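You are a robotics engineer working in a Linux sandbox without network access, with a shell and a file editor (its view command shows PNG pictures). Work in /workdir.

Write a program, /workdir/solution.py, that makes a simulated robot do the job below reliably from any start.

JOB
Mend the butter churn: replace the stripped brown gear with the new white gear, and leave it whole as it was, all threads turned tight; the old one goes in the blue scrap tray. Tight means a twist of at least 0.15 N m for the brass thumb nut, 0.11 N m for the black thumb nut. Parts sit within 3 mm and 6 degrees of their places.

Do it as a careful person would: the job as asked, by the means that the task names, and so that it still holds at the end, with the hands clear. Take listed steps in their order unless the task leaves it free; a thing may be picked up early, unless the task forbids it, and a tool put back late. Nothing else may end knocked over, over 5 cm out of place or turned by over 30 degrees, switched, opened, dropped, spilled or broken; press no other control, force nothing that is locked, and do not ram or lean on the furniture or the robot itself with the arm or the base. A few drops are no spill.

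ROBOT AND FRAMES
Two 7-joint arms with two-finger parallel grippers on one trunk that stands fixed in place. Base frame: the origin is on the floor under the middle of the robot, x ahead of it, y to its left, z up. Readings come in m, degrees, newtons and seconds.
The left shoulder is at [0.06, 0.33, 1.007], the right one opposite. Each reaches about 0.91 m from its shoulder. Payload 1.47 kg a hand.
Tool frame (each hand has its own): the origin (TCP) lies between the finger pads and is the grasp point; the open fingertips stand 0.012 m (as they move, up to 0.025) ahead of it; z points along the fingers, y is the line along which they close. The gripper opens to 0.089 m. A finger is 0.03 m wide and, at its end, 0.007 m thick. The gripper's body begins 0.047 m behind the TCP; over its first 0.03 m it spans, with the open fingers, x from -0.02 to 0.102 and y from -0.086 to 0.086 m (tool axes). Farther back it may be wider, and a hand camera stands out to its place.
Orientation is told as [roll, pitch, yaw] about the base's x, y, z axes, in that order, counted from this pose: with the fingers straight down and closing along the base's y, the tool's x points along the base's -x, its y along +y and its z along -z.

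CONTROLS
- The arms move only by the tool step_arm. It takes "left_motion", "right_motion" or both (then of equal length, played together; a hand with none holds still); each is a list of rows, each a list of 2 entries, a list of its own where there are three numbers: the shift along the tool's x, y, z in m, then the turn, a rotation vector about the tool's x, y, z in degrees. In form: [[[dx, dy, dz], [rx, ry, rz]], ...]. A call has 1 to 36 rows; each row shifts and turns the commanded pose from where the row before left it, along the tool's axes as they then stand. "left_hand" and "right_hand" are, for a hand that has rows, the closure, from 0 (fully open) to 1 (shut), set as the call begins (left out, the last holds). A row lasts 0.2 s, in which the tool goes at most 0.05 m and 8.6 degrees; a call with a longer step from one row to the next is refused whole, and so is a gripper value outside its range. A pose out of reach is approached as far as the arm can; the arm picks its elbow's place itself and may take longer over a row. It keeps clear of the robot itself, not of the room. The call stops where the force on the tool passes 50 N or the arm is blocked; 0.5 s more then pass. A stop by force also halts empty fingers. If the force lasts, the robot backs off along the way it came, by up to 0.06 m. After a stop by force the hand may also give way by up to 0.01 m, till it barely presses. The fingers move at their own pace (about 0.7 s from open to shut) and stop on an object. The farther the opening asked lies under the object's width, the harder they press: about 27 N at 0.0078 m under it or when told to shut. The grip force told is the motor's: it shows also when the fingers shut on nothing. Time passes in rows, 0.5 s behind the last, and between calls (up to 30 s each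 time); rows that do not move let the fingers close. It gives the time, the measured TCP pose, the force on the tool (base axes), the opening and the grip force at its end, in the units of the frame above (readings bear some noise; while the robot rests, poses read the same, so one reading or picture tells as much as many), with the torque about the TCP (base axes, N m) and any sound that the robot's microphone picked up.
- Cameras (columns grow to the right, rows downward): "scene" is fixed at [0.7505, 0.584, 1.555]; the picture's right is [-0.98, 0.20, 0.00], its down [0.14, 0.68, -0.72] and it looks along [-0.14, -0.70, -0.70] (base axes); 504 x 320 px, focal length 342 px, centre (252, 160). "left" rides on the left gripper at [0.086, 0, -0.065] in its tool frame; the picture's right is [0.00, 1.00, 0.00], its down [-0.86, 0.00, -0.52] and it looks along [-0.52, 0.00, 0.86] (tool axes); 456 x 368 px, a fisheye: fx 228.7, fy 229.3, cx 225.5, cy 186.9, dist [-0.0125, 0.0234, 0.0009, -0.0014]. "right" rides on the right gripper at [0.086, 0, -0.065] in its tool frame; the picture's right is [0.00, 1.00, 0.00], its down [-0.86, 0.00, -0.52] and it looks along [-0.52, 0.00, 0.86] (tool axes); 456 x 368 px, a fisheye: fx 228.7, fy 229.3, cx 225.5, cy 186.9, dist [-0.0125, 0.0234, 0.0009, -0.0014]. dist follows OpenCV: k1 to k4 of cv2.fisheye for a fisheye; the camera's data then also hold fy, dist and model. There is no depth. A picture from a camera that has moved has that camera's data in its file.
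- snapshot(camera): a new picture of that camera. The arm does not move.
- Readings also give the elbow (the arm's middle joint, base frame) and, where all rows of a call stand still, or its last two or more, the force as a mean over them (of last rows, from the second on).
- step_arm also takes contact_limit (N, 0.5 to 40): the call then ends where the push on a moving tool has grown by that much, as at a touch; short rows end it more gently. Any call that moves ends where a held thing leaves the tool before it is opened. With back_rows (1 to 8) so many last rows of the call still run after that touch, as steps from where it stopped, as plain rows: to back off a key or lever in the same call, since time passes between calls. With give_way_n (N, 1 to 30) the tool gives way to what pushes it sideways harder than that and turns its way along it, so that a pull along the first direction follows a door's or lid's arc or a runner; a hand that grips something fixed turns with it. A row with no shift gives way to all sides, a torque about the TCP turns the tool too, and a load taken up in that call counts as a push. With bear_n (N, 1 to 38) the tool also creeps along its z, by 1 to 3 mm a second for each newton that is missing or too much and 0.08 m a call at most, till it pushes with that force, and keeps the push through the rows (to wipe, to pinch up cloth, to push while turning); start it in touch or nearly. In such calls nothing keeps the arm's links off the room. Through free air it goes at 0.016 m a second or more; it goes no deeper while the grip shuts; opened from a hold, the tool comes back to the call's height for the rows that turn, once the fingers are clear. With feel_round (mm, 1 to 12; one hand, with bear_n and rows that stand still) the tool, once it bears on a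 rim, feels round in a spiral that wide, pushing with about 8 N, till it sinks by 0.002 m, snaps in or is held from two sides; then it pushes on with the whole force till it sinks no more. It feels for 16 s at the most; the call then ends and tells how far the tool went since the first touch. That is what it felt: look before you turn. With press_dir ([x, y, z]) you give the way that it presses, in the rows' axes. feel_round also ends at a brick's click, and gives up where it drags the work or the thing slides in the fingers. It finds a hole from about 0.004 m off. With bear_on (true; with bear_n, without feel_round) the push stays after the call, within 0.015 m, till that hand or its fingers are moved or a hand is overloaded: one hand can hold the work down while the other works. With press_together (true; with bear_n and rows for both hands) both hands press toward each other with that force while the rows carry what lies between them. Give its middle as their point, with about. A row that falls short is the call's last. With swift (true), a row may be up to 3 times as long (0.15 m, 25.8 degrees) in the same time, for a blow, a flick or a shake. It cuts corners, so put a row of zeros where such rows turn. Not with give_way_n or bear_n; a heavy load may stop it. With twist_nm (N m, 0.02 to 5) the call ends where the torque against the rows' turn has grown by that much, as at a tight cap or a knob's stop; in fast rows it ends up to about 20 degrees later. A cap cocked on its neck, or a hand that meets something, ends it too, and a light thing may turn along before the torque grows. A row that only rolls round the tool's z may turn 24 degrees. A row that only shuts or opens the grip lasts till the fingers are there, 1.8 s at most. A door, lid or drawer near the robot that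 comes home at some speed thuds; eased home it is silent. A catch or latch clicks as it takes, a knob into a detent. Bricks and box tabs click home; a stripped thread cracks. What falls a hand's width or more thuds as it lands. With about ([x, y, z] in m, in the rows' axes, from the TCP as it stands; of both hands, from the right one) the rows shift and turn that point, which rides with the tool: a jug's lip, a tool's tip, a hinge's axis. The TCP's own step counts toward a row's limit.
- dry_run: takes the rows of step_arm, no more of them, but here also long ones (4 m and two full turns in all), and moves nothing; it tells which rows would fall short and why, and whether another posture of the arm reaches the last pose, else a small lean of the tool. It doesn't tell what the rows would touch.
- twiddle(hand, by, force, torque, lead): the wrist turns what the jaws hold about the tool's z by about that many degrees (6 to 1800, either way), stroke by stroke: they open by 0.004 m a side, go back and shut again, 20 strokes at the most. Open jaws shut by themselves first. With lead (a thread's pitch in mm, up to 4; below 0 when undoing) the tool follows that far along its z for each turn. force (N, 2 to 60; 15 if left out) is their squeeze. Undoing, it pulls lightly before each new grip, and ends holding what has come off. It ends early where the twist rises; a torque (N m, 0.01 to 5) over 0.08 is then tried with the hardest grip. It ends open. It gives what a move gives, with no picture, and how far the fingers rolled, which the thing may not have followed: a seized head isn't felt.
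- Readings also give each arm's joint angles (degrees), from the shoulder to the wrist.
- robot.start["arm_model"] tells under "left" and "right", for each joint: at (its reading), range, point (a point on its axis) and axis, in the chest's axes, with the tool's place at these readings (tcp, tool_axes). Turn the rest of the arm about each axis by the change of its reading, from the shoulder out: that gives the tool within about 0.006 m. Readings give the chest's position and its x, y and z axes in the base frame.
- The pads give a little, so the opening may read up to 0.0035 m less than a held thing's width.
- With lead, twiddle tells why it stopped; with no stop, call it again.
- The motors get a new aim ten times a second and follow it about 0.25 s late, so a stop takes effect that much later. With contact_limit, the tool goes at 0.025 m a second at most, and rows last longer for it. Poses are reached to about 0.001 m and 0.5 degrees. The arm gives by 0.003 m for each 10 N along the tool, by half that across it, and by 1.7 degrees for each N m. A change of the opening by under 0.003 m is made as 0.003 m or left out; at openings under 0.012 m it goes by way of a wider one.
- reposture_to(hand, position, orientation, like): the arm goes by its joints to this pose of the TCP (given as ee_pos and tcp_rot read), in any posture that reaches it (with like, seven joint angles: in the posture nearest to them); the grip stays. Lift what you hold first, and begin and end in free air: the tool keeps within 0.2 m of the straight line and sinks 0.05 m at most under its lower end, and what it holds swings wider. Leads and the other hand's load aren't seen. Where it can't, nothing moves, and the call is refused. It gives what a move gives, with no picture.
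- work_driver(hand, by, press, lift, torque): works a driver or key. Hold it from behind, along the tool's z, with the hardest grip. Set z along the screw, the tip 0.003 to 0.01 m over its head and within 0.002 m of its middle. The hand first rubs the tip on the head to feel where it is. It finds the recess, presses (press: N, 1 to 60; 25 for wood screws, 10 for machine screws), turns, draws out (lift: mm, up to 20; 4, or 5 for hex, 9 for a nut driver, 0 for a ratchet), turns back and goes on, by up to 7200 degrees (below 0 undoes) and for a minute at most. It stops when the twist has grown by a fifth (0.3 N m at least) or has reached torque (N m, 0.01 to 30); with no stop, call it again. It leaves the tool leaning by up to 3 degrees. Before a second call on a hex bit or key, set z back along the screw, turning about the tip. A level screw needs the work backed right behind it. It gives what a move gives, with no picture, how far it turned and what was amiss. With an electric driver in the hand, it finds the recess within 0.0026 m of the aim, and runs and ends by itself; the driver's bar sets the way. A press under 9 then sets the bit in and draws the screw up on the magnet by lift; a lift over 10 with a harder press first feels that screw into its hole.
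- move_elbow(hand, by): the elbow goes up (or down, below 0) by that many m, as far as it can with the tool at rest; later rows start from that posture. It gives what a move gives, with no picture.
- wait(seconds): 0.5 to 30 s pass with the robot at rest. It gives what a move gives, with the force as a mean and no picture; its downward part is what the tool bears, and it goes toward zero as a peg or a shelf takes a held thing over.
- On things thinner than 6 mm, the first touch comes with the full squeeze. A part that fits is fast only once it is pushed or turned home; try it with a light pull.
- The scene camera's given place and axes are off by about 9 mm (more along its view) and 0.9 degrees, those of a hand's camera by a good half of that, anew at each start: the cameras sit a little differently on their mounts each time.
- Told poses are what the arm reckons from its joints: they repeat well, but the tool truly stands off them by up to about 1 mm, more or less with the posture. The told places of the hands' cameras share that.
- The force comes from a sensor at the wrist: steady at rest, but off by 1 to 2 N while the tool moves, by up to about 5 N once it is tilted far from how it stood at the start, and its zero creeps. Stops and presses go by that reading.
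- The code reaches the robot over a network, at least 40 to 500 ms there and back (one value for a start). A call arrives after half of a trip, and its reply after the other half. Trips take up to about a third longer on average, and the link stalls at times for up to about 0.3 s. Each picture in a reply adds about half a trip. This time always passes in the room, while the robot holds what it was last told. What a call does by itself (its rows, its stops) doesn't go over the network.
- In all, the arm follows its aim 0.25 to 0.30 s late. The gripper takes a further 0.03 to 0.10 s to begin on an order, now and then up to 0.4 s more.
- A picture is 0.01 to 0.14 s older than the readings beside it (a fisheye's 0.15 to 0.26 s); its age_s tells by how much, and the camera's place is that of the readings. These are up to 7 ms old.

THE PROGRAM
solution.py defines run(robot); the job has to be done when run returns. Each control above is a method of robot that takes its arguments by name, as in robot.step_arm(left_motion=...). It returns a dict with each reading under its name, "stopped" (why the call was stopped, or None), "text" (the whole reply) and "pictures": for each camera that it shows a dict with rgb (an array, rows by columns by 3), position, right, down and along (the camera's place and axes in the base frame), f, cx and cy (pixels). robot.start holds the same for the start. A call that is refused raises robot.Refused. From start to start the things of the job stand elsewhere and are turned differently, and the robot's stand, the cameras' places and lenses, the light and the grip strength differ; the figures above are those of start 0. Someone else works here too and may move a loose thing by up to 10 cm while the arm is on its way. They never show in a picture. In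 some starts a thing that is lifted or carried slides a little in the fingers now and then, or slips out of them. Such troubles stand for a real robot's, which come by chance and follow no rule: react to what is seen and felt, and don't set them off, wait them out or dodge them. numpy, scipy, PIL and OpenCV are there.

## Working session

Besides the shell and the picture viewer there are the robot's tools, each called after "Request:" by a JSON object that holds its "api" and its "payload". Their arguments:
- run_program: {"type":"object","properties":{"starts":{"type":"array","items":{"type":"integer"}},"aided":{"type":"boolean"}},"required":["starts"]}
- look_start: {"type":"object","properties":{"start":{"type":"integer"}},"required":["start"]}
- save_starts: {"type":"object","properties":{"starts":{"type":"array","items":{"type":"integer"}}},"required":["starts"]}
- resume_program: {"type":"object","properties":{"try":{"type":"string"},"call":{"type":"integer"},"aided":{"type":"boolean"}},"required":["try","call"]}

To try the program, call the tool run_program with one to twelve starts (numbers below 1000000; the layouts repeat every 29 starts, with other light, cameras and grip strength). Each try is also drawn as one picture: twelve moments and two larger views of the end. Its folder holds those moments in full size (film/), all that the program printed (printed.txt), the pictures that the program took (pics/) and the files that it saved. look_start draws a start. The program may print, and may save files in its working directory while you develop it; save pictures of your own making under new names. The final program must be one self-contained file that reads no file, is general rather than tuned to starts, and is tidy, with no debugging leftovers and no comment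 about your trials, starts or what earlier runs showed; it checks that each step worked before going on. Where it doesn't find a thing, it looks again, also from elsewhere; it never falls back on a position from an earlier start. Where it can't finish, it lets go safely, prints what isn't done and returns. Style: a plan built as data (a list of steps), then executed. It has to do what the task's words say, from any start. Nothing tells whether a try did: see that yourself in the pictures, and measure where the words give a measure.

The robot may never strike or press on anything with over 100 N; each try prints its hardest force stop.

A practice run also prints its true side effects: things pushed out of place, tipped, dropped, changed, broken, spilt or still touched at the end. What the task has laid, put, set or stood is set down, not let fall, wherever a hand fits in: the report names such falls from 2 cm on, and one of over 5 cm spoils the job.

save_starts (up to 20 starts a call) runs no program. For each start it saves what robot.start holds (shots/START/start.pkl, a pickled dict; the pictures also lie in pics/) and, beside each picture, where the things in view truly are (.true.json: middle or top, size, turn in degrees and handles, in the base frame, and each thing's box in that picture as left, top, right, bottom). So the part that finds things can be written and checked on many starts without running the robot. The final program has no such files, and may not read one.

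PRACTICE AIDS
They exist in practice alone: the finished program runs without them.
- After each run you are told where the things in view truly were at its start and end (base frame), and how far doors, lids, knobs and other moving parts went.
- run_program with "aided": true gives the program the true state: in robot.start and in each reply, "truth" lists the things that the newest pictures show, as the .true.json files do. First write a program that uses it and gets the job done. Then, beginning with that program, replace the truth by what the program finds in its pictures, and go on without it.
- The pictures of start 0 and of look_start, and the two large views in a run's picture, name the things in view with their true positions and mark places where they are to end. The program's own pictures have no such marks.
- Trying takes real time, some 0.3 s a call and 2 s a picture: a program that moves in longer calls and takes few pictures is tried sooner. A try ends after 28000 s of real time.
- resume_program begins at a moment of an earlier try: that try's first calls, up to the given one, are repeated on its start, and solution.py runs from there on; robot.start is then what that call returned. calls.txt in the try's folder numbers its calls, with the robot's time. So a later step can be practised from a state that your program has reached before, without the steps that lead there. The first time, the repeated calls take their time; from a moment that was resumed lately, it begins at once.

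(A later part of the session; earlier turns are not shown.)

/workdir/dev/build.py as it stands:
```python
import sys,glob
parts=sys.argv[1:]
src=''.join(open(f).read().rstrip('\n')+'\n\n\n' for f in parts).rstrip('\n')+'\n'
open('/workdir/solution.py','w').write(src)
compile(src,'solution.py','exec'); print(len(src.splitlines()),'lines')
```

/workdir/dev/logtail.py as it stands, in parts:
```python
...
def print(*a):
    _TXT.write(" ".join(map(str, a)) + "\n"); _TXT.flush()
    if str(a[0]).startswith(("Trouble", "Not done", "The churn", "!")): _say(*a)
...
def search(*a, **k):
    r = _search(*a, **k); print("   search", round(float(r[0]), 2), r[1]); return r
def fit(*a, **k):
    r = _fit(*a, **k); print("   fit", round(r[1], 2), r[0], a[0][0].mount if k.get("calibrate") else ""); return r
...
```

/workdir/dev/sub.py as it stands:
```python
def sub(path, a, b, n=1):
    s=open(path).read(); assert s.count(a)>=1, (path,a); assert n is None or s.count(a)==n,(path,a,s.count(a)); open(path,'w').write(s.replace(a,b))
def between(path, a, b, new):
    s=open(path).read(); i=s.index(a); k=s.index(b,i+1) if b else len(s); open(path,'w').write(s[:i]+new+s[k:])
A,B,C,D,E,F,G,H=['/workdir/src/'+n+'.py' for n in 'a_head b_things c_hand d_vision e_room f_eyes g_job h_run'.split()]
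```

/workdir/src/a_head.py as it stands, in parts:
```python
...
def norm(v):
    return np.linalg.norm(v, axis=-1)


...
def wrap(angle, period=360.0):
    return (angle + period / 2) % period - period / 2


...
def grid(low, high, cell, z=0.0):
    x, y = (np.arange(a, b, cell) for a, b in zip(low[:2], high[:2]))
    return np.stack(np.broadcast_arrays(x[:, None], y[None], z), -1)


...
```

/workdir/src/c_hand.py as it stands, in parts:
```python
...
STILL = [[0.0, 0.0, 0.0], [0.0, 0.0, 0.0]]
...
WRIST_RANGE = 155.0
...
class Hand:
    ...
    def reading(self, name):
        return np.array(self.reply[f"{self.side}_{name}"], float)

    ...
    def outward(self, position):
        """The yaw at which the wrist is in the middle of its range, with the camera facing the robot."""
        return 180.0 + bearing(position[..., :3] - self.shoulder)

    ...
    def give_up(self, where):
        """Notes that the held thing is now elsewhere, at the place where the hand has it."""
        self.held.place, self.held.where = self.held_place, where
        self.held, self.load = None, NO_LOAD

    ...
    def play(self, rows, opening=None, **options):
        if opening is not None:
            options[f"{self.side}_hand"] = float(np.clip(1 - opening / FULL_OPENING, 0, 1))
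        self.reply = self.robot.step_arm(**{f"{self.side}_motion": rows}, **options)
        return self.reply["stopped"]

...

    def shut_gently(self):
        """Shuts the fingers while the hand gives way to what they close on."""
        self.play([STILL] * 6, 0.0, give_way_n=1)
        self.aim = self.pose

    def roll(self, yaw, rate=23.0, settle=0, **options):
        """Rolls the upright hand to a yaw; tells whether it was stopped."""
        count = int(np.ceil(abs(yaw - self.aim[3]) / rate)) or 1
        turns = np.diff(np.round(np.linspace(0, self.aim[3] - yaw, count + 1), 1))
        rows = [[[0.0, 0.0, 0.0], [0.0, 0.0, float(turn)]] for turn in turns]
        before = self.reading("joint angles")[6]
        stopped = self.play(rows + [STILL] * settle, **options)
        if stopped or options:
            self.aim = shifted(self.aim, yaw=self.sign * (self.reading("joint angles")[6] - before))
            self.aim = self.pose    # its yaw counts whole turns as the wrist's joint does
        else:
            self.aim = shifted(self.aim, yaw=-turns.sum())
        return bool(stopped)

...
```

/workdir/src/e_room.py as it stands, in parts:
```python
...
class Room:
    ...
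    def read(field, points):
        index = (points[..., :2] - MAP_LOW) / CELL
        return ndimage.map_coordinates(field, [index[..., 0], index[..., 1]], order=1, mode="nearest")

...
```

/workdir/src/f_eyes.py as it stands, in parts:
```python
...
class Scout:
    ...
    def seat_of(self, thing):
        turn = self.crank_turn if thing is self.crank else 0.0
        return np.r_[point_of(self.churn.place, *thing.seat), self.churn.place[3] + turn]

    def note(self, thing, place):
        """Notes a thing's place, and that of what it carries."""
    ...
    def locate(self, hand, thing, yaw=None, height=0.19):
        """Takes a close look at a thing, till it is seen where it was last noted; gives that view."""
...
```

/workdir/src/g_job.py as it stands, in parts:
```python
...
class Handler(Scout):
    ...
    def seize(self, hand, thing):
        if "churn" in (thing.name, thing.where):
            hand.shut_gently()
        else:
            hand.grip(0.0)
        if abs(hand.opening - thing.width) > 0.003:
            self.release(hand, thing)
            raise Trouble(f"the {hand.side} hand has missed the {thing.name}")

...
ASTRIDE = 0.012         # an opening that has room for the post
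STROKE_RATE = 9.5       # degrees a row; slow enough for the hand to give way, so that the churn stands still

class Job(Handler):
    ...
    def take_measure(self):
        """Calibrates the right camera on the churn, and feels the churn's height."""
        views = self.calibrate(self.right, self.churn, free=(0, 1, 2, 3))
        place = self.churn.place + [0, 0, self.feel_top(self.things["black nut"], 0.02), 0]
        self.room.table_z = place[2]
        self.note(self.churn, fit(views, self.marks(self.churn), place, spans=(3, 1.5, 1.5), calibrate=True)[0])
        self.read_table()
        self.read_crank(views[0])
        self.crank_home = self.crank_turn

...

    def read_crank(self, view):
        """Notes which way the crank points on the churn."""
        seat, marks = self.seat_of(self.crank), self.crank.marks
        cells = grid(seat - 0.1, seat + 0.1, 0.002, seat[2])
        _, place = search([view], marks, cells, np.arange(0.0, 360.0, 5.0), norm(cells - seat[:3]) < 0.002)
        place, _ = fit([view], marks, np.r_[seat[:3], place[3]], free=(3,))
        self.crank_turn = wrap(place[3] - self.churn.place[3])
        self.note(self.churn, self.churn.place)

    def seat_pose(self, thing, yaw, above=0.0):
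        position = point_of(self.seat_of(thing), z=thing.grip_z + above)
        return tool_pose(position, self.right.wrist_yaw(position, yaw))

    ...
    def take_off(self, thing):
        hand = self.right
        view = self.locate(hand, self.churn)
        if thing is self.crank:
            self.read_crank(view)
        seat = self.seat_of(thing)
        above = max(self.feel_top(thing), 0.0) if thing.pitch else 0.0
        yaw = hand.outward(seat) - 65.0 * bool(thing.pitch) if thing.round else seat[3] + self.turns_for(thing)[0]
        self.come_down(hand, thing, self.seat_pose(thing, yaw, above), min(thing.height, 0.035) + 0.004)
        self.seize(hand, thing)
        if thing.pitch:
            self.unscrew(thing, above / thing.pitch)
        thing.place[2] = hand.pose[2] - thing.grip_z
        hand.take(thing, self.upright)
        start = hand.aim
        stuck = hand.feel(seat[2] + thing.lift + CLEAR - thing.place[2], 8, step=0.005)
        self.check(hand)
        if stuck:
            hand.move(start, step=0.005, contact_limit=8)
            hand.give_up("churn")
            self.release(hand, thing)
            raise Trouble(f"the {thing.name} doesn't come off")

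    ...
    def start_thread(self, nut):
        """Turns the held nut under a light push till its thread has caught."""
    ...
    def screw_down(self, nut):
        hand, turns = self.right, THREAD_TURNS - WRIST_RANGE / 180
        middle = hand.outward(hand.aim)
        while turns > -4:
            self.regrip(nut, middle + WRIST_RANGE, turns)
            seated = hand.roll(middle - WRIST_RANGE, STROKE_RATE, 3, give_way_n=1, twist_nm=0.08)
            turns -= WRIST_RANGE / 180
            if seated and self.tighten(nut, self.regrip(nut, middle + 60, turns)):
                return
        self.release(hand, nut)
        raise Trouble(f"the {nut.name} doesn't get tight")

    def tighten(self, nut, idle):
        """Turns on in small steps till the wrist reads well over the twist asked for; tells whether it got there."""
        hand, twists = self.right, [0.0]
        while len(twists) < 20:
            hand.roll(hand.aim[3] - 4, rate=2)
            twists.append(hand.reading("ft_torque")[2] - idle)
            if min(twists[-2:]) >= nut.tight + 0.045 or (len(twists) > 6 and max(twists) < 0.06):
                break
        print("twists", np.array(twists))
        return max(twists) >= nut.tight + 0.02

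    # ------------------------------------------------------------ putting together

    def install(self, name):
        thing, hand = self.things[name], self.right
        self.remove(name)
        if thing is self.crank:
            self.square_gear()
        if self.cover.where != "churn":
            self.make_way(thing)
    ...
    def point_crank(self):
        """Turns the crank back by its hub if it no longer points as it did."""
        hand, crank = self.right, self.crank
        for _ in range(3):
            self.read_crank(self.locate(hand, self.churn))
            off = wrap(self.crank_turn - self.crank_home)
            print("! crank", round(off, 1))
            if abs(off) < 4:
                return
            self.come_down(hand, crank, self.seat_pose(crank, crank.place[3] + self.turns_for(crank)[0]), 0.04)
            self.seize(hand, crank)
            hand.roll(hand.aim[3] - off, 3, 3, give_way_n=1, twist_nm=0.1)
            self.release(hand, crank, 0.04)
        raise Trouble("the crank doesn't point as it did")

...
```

```bash
cd /workdir; python3 - <<'EOF'
exec(open('dev/sub.py').read())
sub(G,'''            seated = hand.roll(middle - WRIST_RANGE, STROKE_RATE, 3, give_way_n=1, twist_nm=0.08)
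''','''            seated = hand.roll(middle - WRIST_RANGE, STROKE_RATE, 3, give_way_n=1, bear_n=STEADYING, twist_nm=0.08)
''')
between(G,'    def tighten(','    # ------------------------------------------------------------ putting together','''    def tighten(self, nut, idle):
        """Turns on in small steps till the wrist reads well over the twist asked for; tells whether it got there."""
        hand, twists = self.right, [0.0]
        while len(twists) < 10:
            hand.roll(hand.aim[3] - 4, rate=2, settle=2, bear_n=STEADYING)
            twists.append(hand.reading("ft_torque")[2] - idle)
            if min(twists[-2:]) >= nut.tight + 0.045:
                break
        print("twists", np.array(twists))
        return max(twists) >= nut.tight + 0.025

''')
sub(G,'''STROKE_RATE = 9.5 ''','''STEADYING = 12          # newtons down on a nut that is turned, so that the churn doesn't slide or rock
STROKE_RATE = 9.5 ''')
between(G,'    def read_crank(','    def seat_pose(','''    def read_crank(self):
        """Notes which way the crank points on the churn, from a view in which it lies across."""
        middle = self.right.outward(self.churn.place)
        view = self.locate(self.right, self.churn, middle + wrap(self.crank.place[3] + 90 - middle, 180.0))
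        seat, marks = self.seat_of(self.crank), self.crank.marks
        cells = grid(seat - 0.1, seat + 0.1, 0.002, seat[2])
        _, place = search([view], marks, cells, np.arange(0.0, 360.0, 5.0), norm(cells - seat[:3]) < 0.002)
        place, _ = fit([view], marks, np.r_[seat[:3], place[3]], free=(3,))
        self.crank_turn = wrap(place[3] - self.churn.place[3])
        self.note(self.churn, self.churn.place)

''')
sub(G,'        self.read_crank(views[0])\n','        self.read_crank()\n')
sub(G,'''        view = self.locate(hand, self.churn)
        if thing is self.crank:
            self.read_crank(view)
''','''        if thing is self.crank:
            self.read_crank()
        else:
            self.locate(hand, self.churn)
''')
sub(G,'            self.read_crank(self.locate(hand, self.churn))\n','            self.read_crank()\n')
sub(G,'hand.roll(hand.aim[3] - off, 3, 3, give_way_n=1, twist_nm=0.1)','hand.roll(hand.aim[3] - off, STROKE_RATE, 3, give_way_n=1, twist_nm=0.1)')
sub(G,'''        if thing.pitch:
            self.start_thread(thing)
        hand.give_up("churn")
        if thing.pitch:
            self.screw_down(thing)
        self.note(self.churn, self.churn.place)
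''','''        if thing.pitch:
            self.start_thread(thing)
            hand.give_up("churn")
            self.screw_down(thing)
        else:
            hand.yield_to([STILL] * 8, bear_n=8)
            hand.give_up("churn")
        self.note(self.churn, self.churn.place + np.r_[thing.place[:2] - self.seat_of(thing)[:2], 0.0, 0.0])
''')
between(C,'    def shut_gently(','    def roll(','''    def comply(self, rows, **options):
        """Stands for so many rows and gives way to what the fingers close on or push in."""
        self.play([STILL] * rows, give_way_n=1, **options)
        self.aim = self.pose

''')
sub(G,'hand.yield_to([STILL] * 8, bear_n=8)','hand.comply(8, bear_n=8)')
sub(G,'hand.shut_gently()','hand.comply(6, opening=0.0)')
EOF
python3 dev/resume.py 033_start84 13; python3 dev/build.py src/*.py dev/logtail.py /tmp/res.py; grep "^#27[678] " runs/033_start73/trace.txt | sed -E 's/ +/ /g' | cut -c1-330
```

```text
resume at call 330
1576 lines
#276 t620 r hand_on>pick>move 3r {} p[ 0.5529 -0.4938 0.795 ] r[ 0.1 45.1 130. ] F[ 2.1 2.1 -1.7] T[-0.34 0.13 -0.34] w0.0235 j3 8.1 
#277 t623 r put>go>move 9r {} p[ 0.5647 -0.4002 0.7977] r[ -0.1 45.1 170.1] F[ 2.2 2. -1.5] T[-0.24 0.11 -0.26] w0.0235 j3 27.3 
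#278 t626 r put>feel>move 10r {'contact_limit': 3} p[ 0.5676 -0.3941 0.7857] r[ 0.8 45.8 171.6] F[ 2.2 1.7 -1.3] T[-0.22 0.14 -0.25] w0.0235 j3 30.2 stopped in row 7 (right hand): the arm was blocked (forearm on somethi
```

View /workdir/runs/033_start73/film.png

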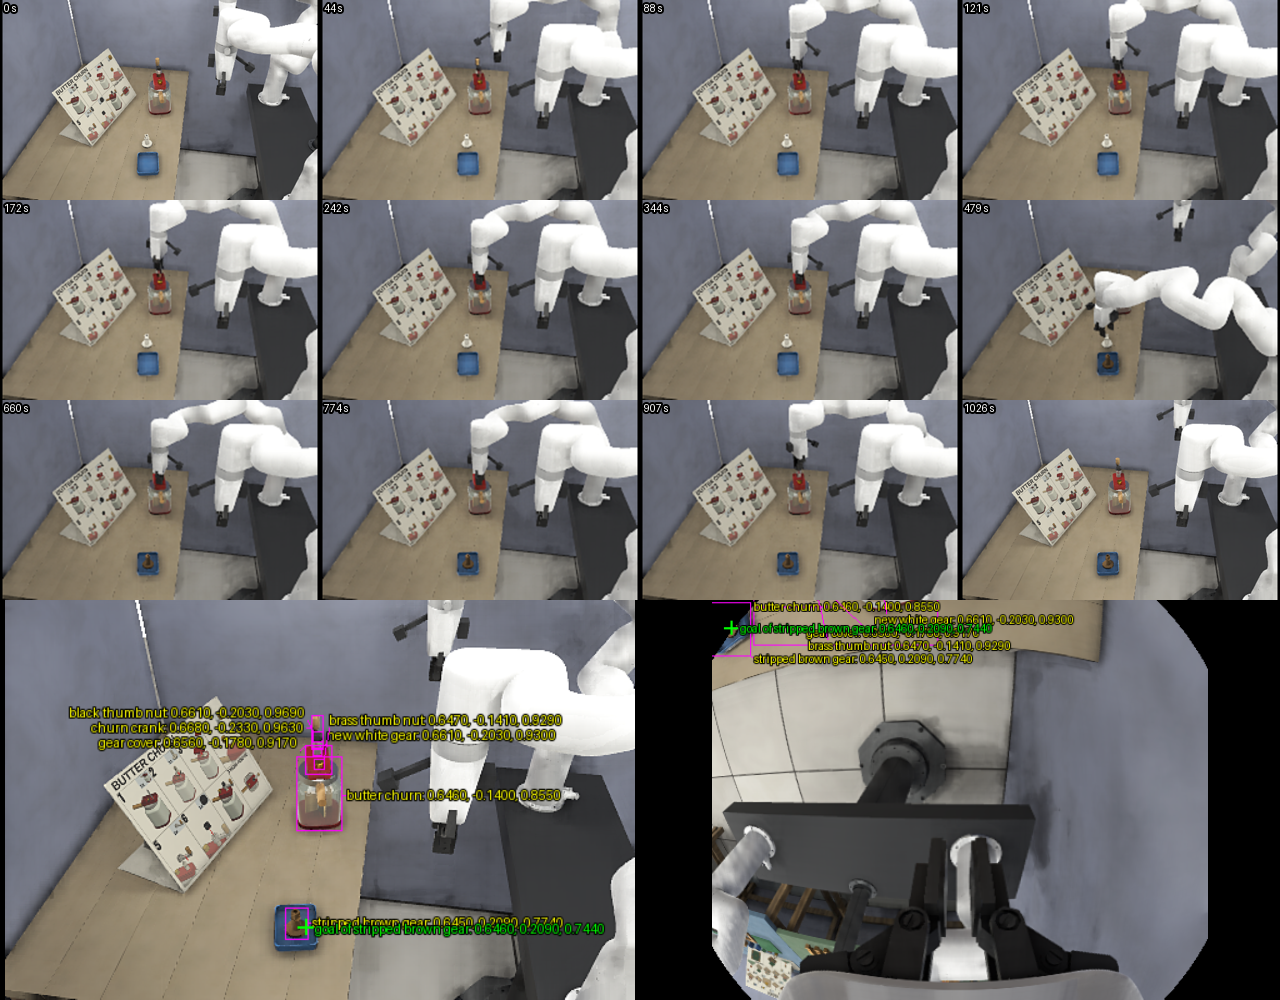

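```bash
cd /workdir && wc -l src/*.py && cat src/a_head.py src/b_things.py src/c_hand.py
```

```text
  125 src/a_head.py
  124 src/b_things.py
  197 src/c_hand.py
  157 src/d_vision.py
  169 src/e_room.py
  151 src/f_eyes.py
  508 src/g_job.py
   43 src/h_run.py
 1474 total
"""Mends the butter churn: takes it apart, swaps the gear and puts it together again.

Lengths are in m, angles in degrees.  A hand's pose is (x, y, z, yaw, lean x, lean y), where the lean
tells how far the fingers point away from straight down.  A thing's place is (x, y, z of its foot, yaw).
"""
from dataclasses import dataclass
from itertools import product

import cv2
import numpy as np
from scipy import ndimage
from scipy.optimize import least_squares
from scipy.spatial.transform import Rotation


class Trouble(Exception):
    """A step did not work."""


# ---------------------------------------------------------------- geometry

FINGERS_DOWN = np.diag([-1.0, 1.0, -1.0])
UP = np.array([0.0, 0.0, 1.0])


def norm(v):
    return np.linalg.norm(v, axis=-1)


def unit(v):
    return v / np.maximum(norm(v), 1e-9)[..., None]


def dot(a, b):
    return np.sum(a * b, -1, keepdims=True)


def wrap(angle, period=360.0):
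    return (angle + period / 2) % period - period / 2


def heading(yaw):
    a = np.radians(yaw)
    return np.stack([np.cos(a), np.sin(a), np.zeros_like(a)], -1)


def bearing(v):
    return np.degrees(np.arctan2(v[..., 1], v[..., 0]))


def turned(rotvec):
    return Rotation.from_rotvec(rotvec, degrees=True).as_matrix()


def yawed(yaw):
    return turned(np.multiply.outer(yaw, UP))


def axes_of(pose):
    """The tool's axes, as columns, at one pose or at many."""
    lean = np.stack([pose[..., 5], -pose[..., 4], np.zeros_like(pose[..., 4])], -1)
    return turned(lean) @ yawed(pose[..., 3]) @ FINGERS_DOWN


def pose_of(position, axes, near_yaw):
    z = axes[:, 2]
    lean = unit(z[:2]) * np.degrees(np.arctan2(norm(z[:2]), -z[2]))
    upright = turned([-lean[1], lean[0], 0.0]) @ axes @ FINGERS_DOWN
    return np.r_[position, near_yaw + wrap(bearing(upright[:, 0]) - near_yaw), lean]


def tool_pose(position, yaw, tilt=0.0):
    """Poses with a level closing line; a tilt swings the fingers toward the camera's side."""
    yaw = np.asarray(yaw, float)
    lean = -np.asarray(tilt, float)[..., None] * heading(yaw)[..., :2]
    return np.concatenate([position, yaw[..., None], lean], -1)


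def shifted(pose, dx=0.0, dy=0.0, dz=0.0, yaw=0.0):
    return pose + np.array([dx, dy, dz, yaw, 0.0, 0.0])


def point_of(place, x=0.0, z=0.0):
    """The point x along a thing's own axis and z over its foot."""
    return place[..., :3] + x * heading(place[..., 3]) + z * UP


def placed(points, place):
    """Points of a thing's frame in the base frame."""
    return points @ yawed(place[3]).T + place[:3]


def backed(poses, distance):
    """The poses drawn back along their fingers."""
    return poses - distance * np.concatenate([axes_of(poses)[..., 2], np.zeros_like(poses[..., :3])], -1)


def grid(low, high, cell, z=0.0):
    x, y = (np.arange(a, b, cell) for a, b in zip(low[:2], high[:2]))
    return np.stack(np.broadcast_arrays(x[:, None], y[None], z), -1)


def ramp(value, low, high):
    return np.clip((value - low) / (high - low), 0, 1)


def bell(value, spread):
    return np.exp(-0.5 * (value / spread) ** 2)


def sampled(poses, step, turn):
    """Poses along the straight legs between the given ones, without the first."""
    out = []
    for a, b in zip(poses, poses[1:]):
        angle = np.hypot(b[3] - a[3], norm(b[4:] - a[4:]))
        count = int(np.ceil(max(norm(b[:3] - a[:3]) / step, angle / turn, 1e-6)))
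        out += [a + (b - a) * (i + 1) / count for i in range(count)]
    return np.array(out)


def tips_ahead(opening):
    """How far the fingertips stand ahead of the TCP."""
    return float(np.interp(opening, [0.0, 0.022, 0.036, 0.06, 0.089], [0.0247, 0.025, 0.0243, 0.0212, 0.0126]))


# ---------------------------------------------------------------- the things of the job


@dataclass(frozen=True)
class Solid:
    """An upright prism with rounded corners; its middle lies x along the thing's own axis."""
    x: float
    length: float
    width: float
    corner: float
    bottom: float
    top: float

    def outline(self, spacing):
        """Points round its outline, and their outward normals."""
        a, b, r = self.length / 2 - self.corner, self.width / 2 - self.corner, self.corner
        corners = np.array([(a, -b, 0), (a, b, 0), (-a, b, 0), (-a, -b, 0), (a, -b, 0)])
        points, normals = [], []
        for k, (start, end) in enumerate(zip(corners, corners[1:])):
            side, arc = (int(np.ceil(length / spacing - 1e-6)) for length in (norm(end - start), np.pi / 2 * r))
            points += [start + (end - start) * (i + 0.5) / side for i in range(side)] + [end] * arc
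            normals += [90.0 * k] * side + [90.0 * (k + (i + 0.5) / arc) for i in range(arc)]
        normals = heading(np.array(normals))
        return np.array(points) + r * normals + [self.x, 0.0, 0.0], normals

    def shell(self, spacing):
        ring = self.outline(spacing)[0]
        return np.vstack([ring + self.bottom * UP, ring + self.top * UP])

    def distance(self, points):
        """Signed distance of points that are given in the thing's frame."""
        x = np.abs(points[..., 0] - self.x) - self.length / 2 + self.corner
        y = np.abs(points[..., 1]) - self.width / 2 + self.corner
        flat = np.hypot(np.maximum(x, 0), np.maximum(y, 0)) + np.minimum(np.maximum(x, y), 0) - self.corner
        high = np.maximum(points[..., 2] - self.top, self.bottom - points[..., 2])
        return np.hypot(np.maximum(flat, 0), np.maximum(high, 0)) + np.minimum(np.maximum(flat, high), 0)


def cylinder(diameter, bottom, top, x=0.0):
    return Solid(x, diameter, diameter, diameter / 2, bottom, top)


@dataclass(frozen=True)
class Mark:
    """A coloured piece of a thing, as the cameras see it."""
    solid: Solid
    colour: str
    weight: float = 1.0     # its part in the thing's score; below 0 where the colour is missing
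    edge: str = "solid"     # the edge that stands out: all the "solid", its "far" side, its "top" face, or none


@dataclass(eq=False)
class Thing:
    name: str
    solids: tuple
    marks: tuple
    round: bool = False
    width: float = 0.0      # between the fingers, which take it round its own origin
    grip_z: float = 0.0     # height of the TCP over its foot
    slack: float = 0.012    # how far it can slide down between the fingers
    seat: tuple = ()        # x and z of its foot on the churn
    lift: float = 0.0       # how far it rises from its seat till it is free
    face: tuple = ()        # x and z of a point of its top that fingertips can touch
    pitch: float = 0.0
    tight: float = 0.0
    where: str = "churn"    # or "table", "hand", "tray", "lost"
    place: np.ndarray = None

    @property
    def height(self):
        return max(solid.top for solid in self.solids)

    @property
    def tall(self):
        return self.height > 2 * self.radius

    @property
    def radius(self):
        return max(abs(solid.x) + solid.length / 2 for solid in self.solids)

    def shell(self, spacing):
        return np.vstack([solid.shell(spacing) for solid in self.solids])

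    def distance(self, points):
        points = (points - self.place[:3]) @ yawed(self.place[3])
        return np.min([solid.distance(points) for solid in self.solids], 0)


STUD_X, POST_X = -0.0315, 0.0315
JAR, LID = Solid(0.0, 0.116, 0.116, 0.025, 0.0, 0.135), cylinder(0.098, 0.135, 0.154)
HOUSING = Solid(0.0065, 0.108, 0.058, 0.011, 0.154, 0.172)
COVERED = Solid(0.0065, 0.108, 0.058, 0.011, 0.172, 0.182)
HANDLE = Solid(-0.092, 0.07, 0.018, 0.0, 0.15, 0.168)
STUD, POST = cylinder(0.005, 0.182, 0.191, STUD_X), cylinder(0.006, 0.172, 0.230, POST_X)
TRAY, TRAY_FLOOR = Solid(0.0, 0.11, 0.09, 0.014, 0.0, 0.022), 0.004
DISC, SHAFT = cylinder(0.047, 0.0, 0.008), cylinder(0.0205, 0.008, 0.045)
SQUARE = Solid(0.0, 0.014, 0.014, 0.0, 0.045, 0.060)
COVER = Solid(0.0, 0.108, 0.058, 0.011, 0.0, 0.010)
HUB, ARM = cylinder(0.03, 0.0, 0.019), Solid(0.036, 0.042, 0.014, 0.0, 0.0, 0.009)
KNOB = cylinder(0.02, 0.012, 0.042, 0.067)
BRASS, BLACK = cylinder(0.024, 0.0, 0.015), cylinder(0.025, 0.0, 0.016)


def make_things():
    gear = dict(solids=(DISC, SHAFT, SQUARE), round=True, width=0.0205, grip_z=0.046, slack=0.024,
                seat=(POST_X, 0.160), lift=0.070, face=(0.0, SQUARE.top))
    bore = Mark(cylinder(0.0093, SQUARE.top, SQUARE.top), "black", 0.0, "top")
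    nut = dict(round=True, grip_z=0.028, lift=0.009)
    things = [
        Thing("churn", (JAR, LID, HOUSING, HANDLE, STUD, POST), (), width=0.058, grip_z=0.184, where="table"),
        Thing("tray", (TRAY,), (Mark(TRAY, "blue"),), where="table"),
        Thing("white gear", marks=(Mark(DISC, "grey"), bore), where="table", **gear),
        Thing("brown gear", marks=(Mark(DISC, "amber"), bore), **gear),
        Thing("cover", (COVER,), (Mark(COVER, "red"), Mark(cylinder(0.016, 0.0, 0.005, 0.025), "red", -0.2, "")),
              width=0.058, grip_z=0.0235, slack=0.009, seat=(HOUSING.x, HOUSING.top), lift=0.058,
              face=(-0.011, COVER.top)),
        Thing("crank", (HUB, ARM, KNOB), (Mark(HUB, "grey", 0.5, "top"), Mark(ARM, "grey", 0.3, "top"),
                                          Mark(KNOB, "amber", 0.4)),
              width=0.03, grip_z=0.028, seat=(POST_X, 0.202), lift=0.028, face=(0.0, HUB.top)),
        Thing("brass nut", (BRASS,), (Mark(BRASS, "brass"),), width=0.024, seat=(STUD_X, 0.182),
              face=(0.0, BRASS.top), pitch=0.0008, tight=0.15, **nut),
        Thing("black nut", (BLACK,), (Mark(BLACK, "black"),), width=0.025, seat=(POST_X, 0.221),
              face=(0.0, BLACK.top), pitch=0.001, tight=0.11, **nut)]
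    return {thing.name: thing for thing in things}
# ---------------------------------------------------------------- a hand and its arm

FULL_OPENING = 0.0888
STILL = [[0.0, 0.0, 0.0], [0.0, 0.0, 0.0]]
CAMERA_AT = np.array([0.086, 0.0, -0.065])
WRIST_RANGE = 155.0
NO_LOAD = np.zeros((0, 4))


def load_of(thing, place, pose):
    """Small balls, in the tool's axes, round a thing that is held at this pose."""
    points = (placed(thing.shell(0.012), place) - pose[:3]) @ axes_of(pose)
    return np.c_[points, np.full(len(points), 0.001)]


class Hand:
    """Moves one hand, keeps track of its commanded pose and knows the arm's shape."""

    def __init__(self, robot, side):
        self.robot, self.side, self.reply = robot, side, robot.start
        self.sign = 1.0 if side == "left" else -1.0
        self.model = robot.start["arm_model"][side]
        self.chest = np.array(robot.start["chest position"])
        points, tcp = np.array(self.model["point"]), np.array(self.model["tcp"])
        self.shoulder = points[0] + self.chest
        self.upper, self.fore = norm(points[3] - points[0]), norm(points[4] - points[3])
        self.length = float((tcp - points[4]) @ np.array(self.model["tool_axes"][2]))
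        self.offset = np.sqrt(norm(tcp - points[4]) ** 2 - self.length ** 2)
        self.rest = tool_pose(np.r_[self.shoulder[:2] + [0.33, -0.05 * self.sign], self.shoulder[2] + 0.12], 180.0)
        self.aim = self.rest.copy()
        self.aim = self.pose
        self.mount, self.calibrated = np.zeros(7), False
        self.held, self.hold, self.way, self.load = None, None, None, NO_LOAD

    def reading(self, name):
        return np.array(self.reply[f"{self.side}_{name}"], float)

    @property
    def pose(self):
        axes = Rotation.from_euler("xyz", self.reading("tcp_rot"), degrees=True).as_matrix() @ FINGERS_DOWN
        return pose_of(self.reading("ee_pos"), axes, self.aim[3])

    @property
    def opening(self):
        return float(self.reading("gripper_width"))

    def outward(self, position):
        """The yaw at which the wrist is in the middle of its range, with the camera facing the robot."""
        return 180.0 + bearing(position[..., :3] - self.shoulder)

    def wrist_yaw(self, position, yaw):
        middle = self.outward(position)
        return middle + wrap(yaw - middle)

    def take(self, thing, way):
        """Notes where in the hand a thing lies, from its place and the hand's pose."""
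        pose = self.pose
        self.held, self.way, thing.where = thing, way, "hand"
        self.hold = np.r_[(thing.place[:3] - pose[:3]) @ yawed(pose[3]), thing.place[3] - pose[3]]
        self.load = load_of(thing, thing.place, pose)

    def give_up(self, where):
        """Notes that the held thing is now elsewhere, at the place where the hand has it."""
        self.held.place, self.held.where = self.held_place, where
        self.held, self.load = None, NO_LOAD

    @property
    def held_place(self):
        pose = self.pose
        return np.r_[placed(self.hold[:3], pose), pose[3] + self.hold[3]]

    def pose_for(self, place, yaw):
        """The pose, at a yaw of the hand, that brings the held thing's foot to a place."""
        return tool_pose(place[:3] - yawed(yaw) @ self.hold[:3], yaw, self.way.tilt)

    def play(self, rows, opening=None, **options):
        if opening is not None:
            options[f"{self.side}_hand"] = float(np.clip(1 - opening / FULL_OPENING, 0, 1))
        self.reply = self.robot.step_arm(**{f"{self.side}_motion": rows}, **options)
        return self.reply["stopped"]

    def move(self, *poses, step=0.035, turn=8.0, settle=0, opening=None, **options):
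        """Goes through the poses; tells why it stopped, if it did.  Rows are cut to the robot's resolution."""
        targets = sampled([self.aim, *poses], step, turn)
        for first in range(0, len(targets), 32):
            chunk, rows = targets[first:first + 32], []
            start, position, axes = self.aim, self.aim[:3], axes_of(self.aim)
            for target in chunk:
                shift = np.round(axes.T @ (target[:3] - position), 4)
                rotvec = np.round(Rotation.from_matrix(axes.T @ axes_of(target)).as_rotvec(degrees=True), 1)
                position, axes = position + axes @ shift, axes @ turned(rotvec)
                rows.append([shift.tolist(), rotvec.tolist()])
            last = first + 32 >= len(targets)
            stopped = self.play(rows + [STILL] * (settle if last else 0), opening, **options)
            self.aim = pose_of(position, axes, chunk[-1][3])
            if stopped:
                self.resume_from(np.vstack([start, chunk]))
                return stopped
            if last and not options:
                error = self.pose - self.aim
                astray = norm(error[:3]) > 0.003 or norm(error[3:]) > 1.5
                self.aim = self.aim + error * (1.0 if astray else 0.3 if settle else 0.0)
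        return None

    def resume_from(self, path):
        """After a stop the commanded pose lies on the path as far as the tool got, or is the measured one."""
        path = sampled(list(path), 0.0002, 1.0)
        self.aim = path[np.argmin(norm(path[:, :3] - self.reading("ee_pos")))]
        if "row's line" not in self.reply["text"] or norm(self.aim[:3] - self.pose[:3]) > 0.003:
            self.aim = self.pose

    def feel(self, dz, force, step=0.003):
        """Goes up or down slowly; tells whether it met something."""
        return bool(self.move(shifted(self.aim, dz=dz), step=step, contact_limit=force))

    def grip(self, opening):
        self.play([STILL], opening)
        return self.opening

    def comply(self, rows, **options):
        """Stands for so many rows and gives way to what the fingers close on or push in."""
        self.play([STILL] * rows, give_way_n=1, **options)
        self.aim = self.pose

    def roll(self, yaw, rate=23.0, settle=0, **options):
        """Rolls the upright hand to a yaw; tells whether it was stopped."""
        count = int(np.ceil(abs(yaw - self.aim[3]) / rate)) or 1
        turns = np.diff(np.round(np.linspace(0, self.aim[3] - yaw, count + 1), 1))
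        rows = [[[0.0, 0.0, 0.0], [0.0, 0.0, float(turn)]] for turn in turns]
        before = self.reading("joint angles")[6]
        stopped = self.play(rows + [STILL] * settle, **options)
        if stopped or options:
            self.aim = shifted(self.aim, yaw=self.sign * (self.reading("joint angles")[6] - before))
            self.aim = self.pose    # its yaw counts whole turns as the wrist's joint does
        else:
            self.aim = shifted(self.aim, yaw=-turns.sum())
        return bool(stopped)

    def tool_at(self, joints):
        """The tool's position and axes at these joint angles."""
        position, axes = np.array(self.model["tcp"]), np.array(self.model["tool_axes"]).T
        for angle, at, point, axis in list(zip(joints, *(self.model[k] for k in ("at", "point", "axis"))))[::-1]:
            turn = turned(unit(np.array(axis)) * (angle - at))
            position, axes = turn @ (position - point) + point, turn @ axes
        return position + self.chest, axes

    def straighten(self):
        """Goes to the rest pose with the elbow up, in the plane of shoulder and wrist."""
        def miss(joints):
            position, axes = self.tool_at(joints)
            twist = Rotation.from_matrix(axes.T @ axes_of(self.rest)).as_rotvec()
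            return np.r_[position - self.rest[:3], 0.2 * twist, 1e-3 * joints[2]]

        joints = least_squares(miss, [0.0, -10.0, 0.0, 110.0, 0.0, 80.0, 0.0]).x
        self.reply = self.robot.reposture_to(hand=self.side, position=self.rest[:3].tolist(),
                                             orientation=[0.0, 0.0, 180.0], like=joints.tolist())
        self.aim = self.rest.copy()
        if norm(self.pose[:3] - self.rest[:3]) > 0.01:
            self.aim = self.pose
            raise Trouble(f"the {self.side} arm did not get to its rest pose")

    def limbs(self, poses):
        """For many poses: how much reach is to spare, the wrist, the forearm's way and the wrist's outer side."""
        z = axes_of(poses)[:, :, 2]
        flange = poses[:, :3] - self.length * z
        forearm, side = unit(flange - self.shoulder) - 0.25 * UP, unit(np.cross(UP, flange - self.shoulder))
        for _ in range(4):
            hinge = np.cross(forearm, z)
            hinge = unit(hinge * np.sign(dot(hinge, side)) + 0.15 * (side - z * dot(side, z)))
            wrist = flange - self.offset * np.cross(z, hinge)
            span = norm(wrist - self.shoulder)
            line = (wrist - self.shoulder) / span[:, None]
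            cosine = (self.fore ** 2 + span ** 2 - self.upper ** 2) / (2 * self.fore * span)
            dip = (np.arccos(np.clip(cosine, -1, 1)) + 0.22)[:, None]
            forearm = line * np.cos(dip) - unit(UP - line * line[:, 2:]) * np.sin(dip)
        awkward = (dot(hinge, side)[:, 0] < 0.5) | (np.abs(poses[:, 3] - self.outward(poses)) > WRIST_RANGE + 10)
        return np.where(awkward, -1.0, self.upper + self.fore - span), wrist, forearm, self.sign * hinge

    def spheres(self, poses, opening, load):
        """For many poses: the reach to spare and balls that enclose arm, hand and load (in tool axes)."""
        spare, wrist, forearm, outer = self.limbs(poses)
        tip, half = tips_ahead(opening), opening / 2
        balls = [(0.093, 0, -0.075, 0.026), (0.06, 0, -0.105, 0.015), (-0.045, 0, -0.11, 0.027),
                 (0, 0, -0.17, 0.045), (0, 0, -0.21, 0.045), (0, 0, -0.25, 0.045), *load]
        for s in (1, -1):
            balls += [(x, s * (half + 0.004), tip - back, 0.008) for x in (-0.008, 0.008) for back in (0.008, 0.026)]
            balls += [(0, s * (half + 0.016), -0.03, 0.018), (0, s * (0.046 + half / 2), -0.058, 0.018),
                      (0, s * 0.02, -0.08, 0.036), (0, s * 0.015, -0.12, 0.04)]
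        balls = np.array(balls, float)
        centres = poses[:, None, :3] + np.einsum("nij,kj->nki", axes_of(poses), balls[:, :3])
        arm = np.array([(0, -0.015, 0.048), (0, 0.04, 0.05), (0, 0.085, 0.047), (0.06, 0.09, 0.035),
                        (0.12, 0.075, 0.035), (0.18, 0.035, 0.048), (0.25, 0, 0.056), (0.32, 0, 0.058)])
        limbs = wrist[:, None] - arm[:, :1] * forearm[:, None] + arm[:, 1:2] * outer[:, None]
        link = (wrist + poses[:, :3] - 0.18 * axes_of(poses)[:, :, 2])[:, None] / 2
        return spare, np.concatenate([centres, limbs, link], 1), np.r_[balls[:, 3], arm[:, 2], 0.045]
```

Request:
{"api": "resume_program", "payload": {"try": "033_start84", "call": 330, "aided": true}}

```text
start 84: the program ran to its end; ended at 1051 s after 100 calls; force stops 0; side effects: none; picture: runs/034_start84/film.png
truly, at the start (base frame, m): butter churn middle [0.724, -0.221, 0.855], turned -101.0 degrees; new white gear middle [0.745, -0.052, 0.77], turned -133.0 degrees; gear cover middle [0.717, -0.259, 0.917], turned -101.0 degrees; churn crank middle [0.706, -0.315, 0.963], turned -101.0 degrees; brass thumb nut middle [0.724, -0.222, 0.929], turned -101.0 degrees; black thumb nut middle [0.712, -0.284, 0.969], turned -101.0 degrees; stripped brown gear middle [0.712, -0.284, 0.93], turned -101.0 degrees; churn scrap top [0.692, 0.225, 0.744], turned -75.0 degrees
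truly, at the end (base frame, m): butter churn middle [0.724, -0.218, 0.855], turned -104.0 degrees; new white gear middle [0.709, -0.281, 0.93], turned -107.0 degrees; gear cover middle [0.714, -0.257, 0.917], turned -105.0 degrees; churn crank middle [0.7, -0.311, 0.963], turned -108.0 degrees; black thumb nut middle [0.708, -0.281, 0.969], turned 167.0 degrees; stripped brown gear middle [0.691, 0.224, 0.774], turned -14.0 degrees; churn scrap top [0.692, 0.225, 0.744], turned -75.0 degrees
truly, parts that move: wheelie bin lid turns from 0 (shut) to 110 (open) degrees: -0 at the start, -0 to -0 on the way, -0 at the end
Trouble at 'screw on the black nut': the black nut doesn't catch its thread
! crank -0.6
The churn is mended.
```

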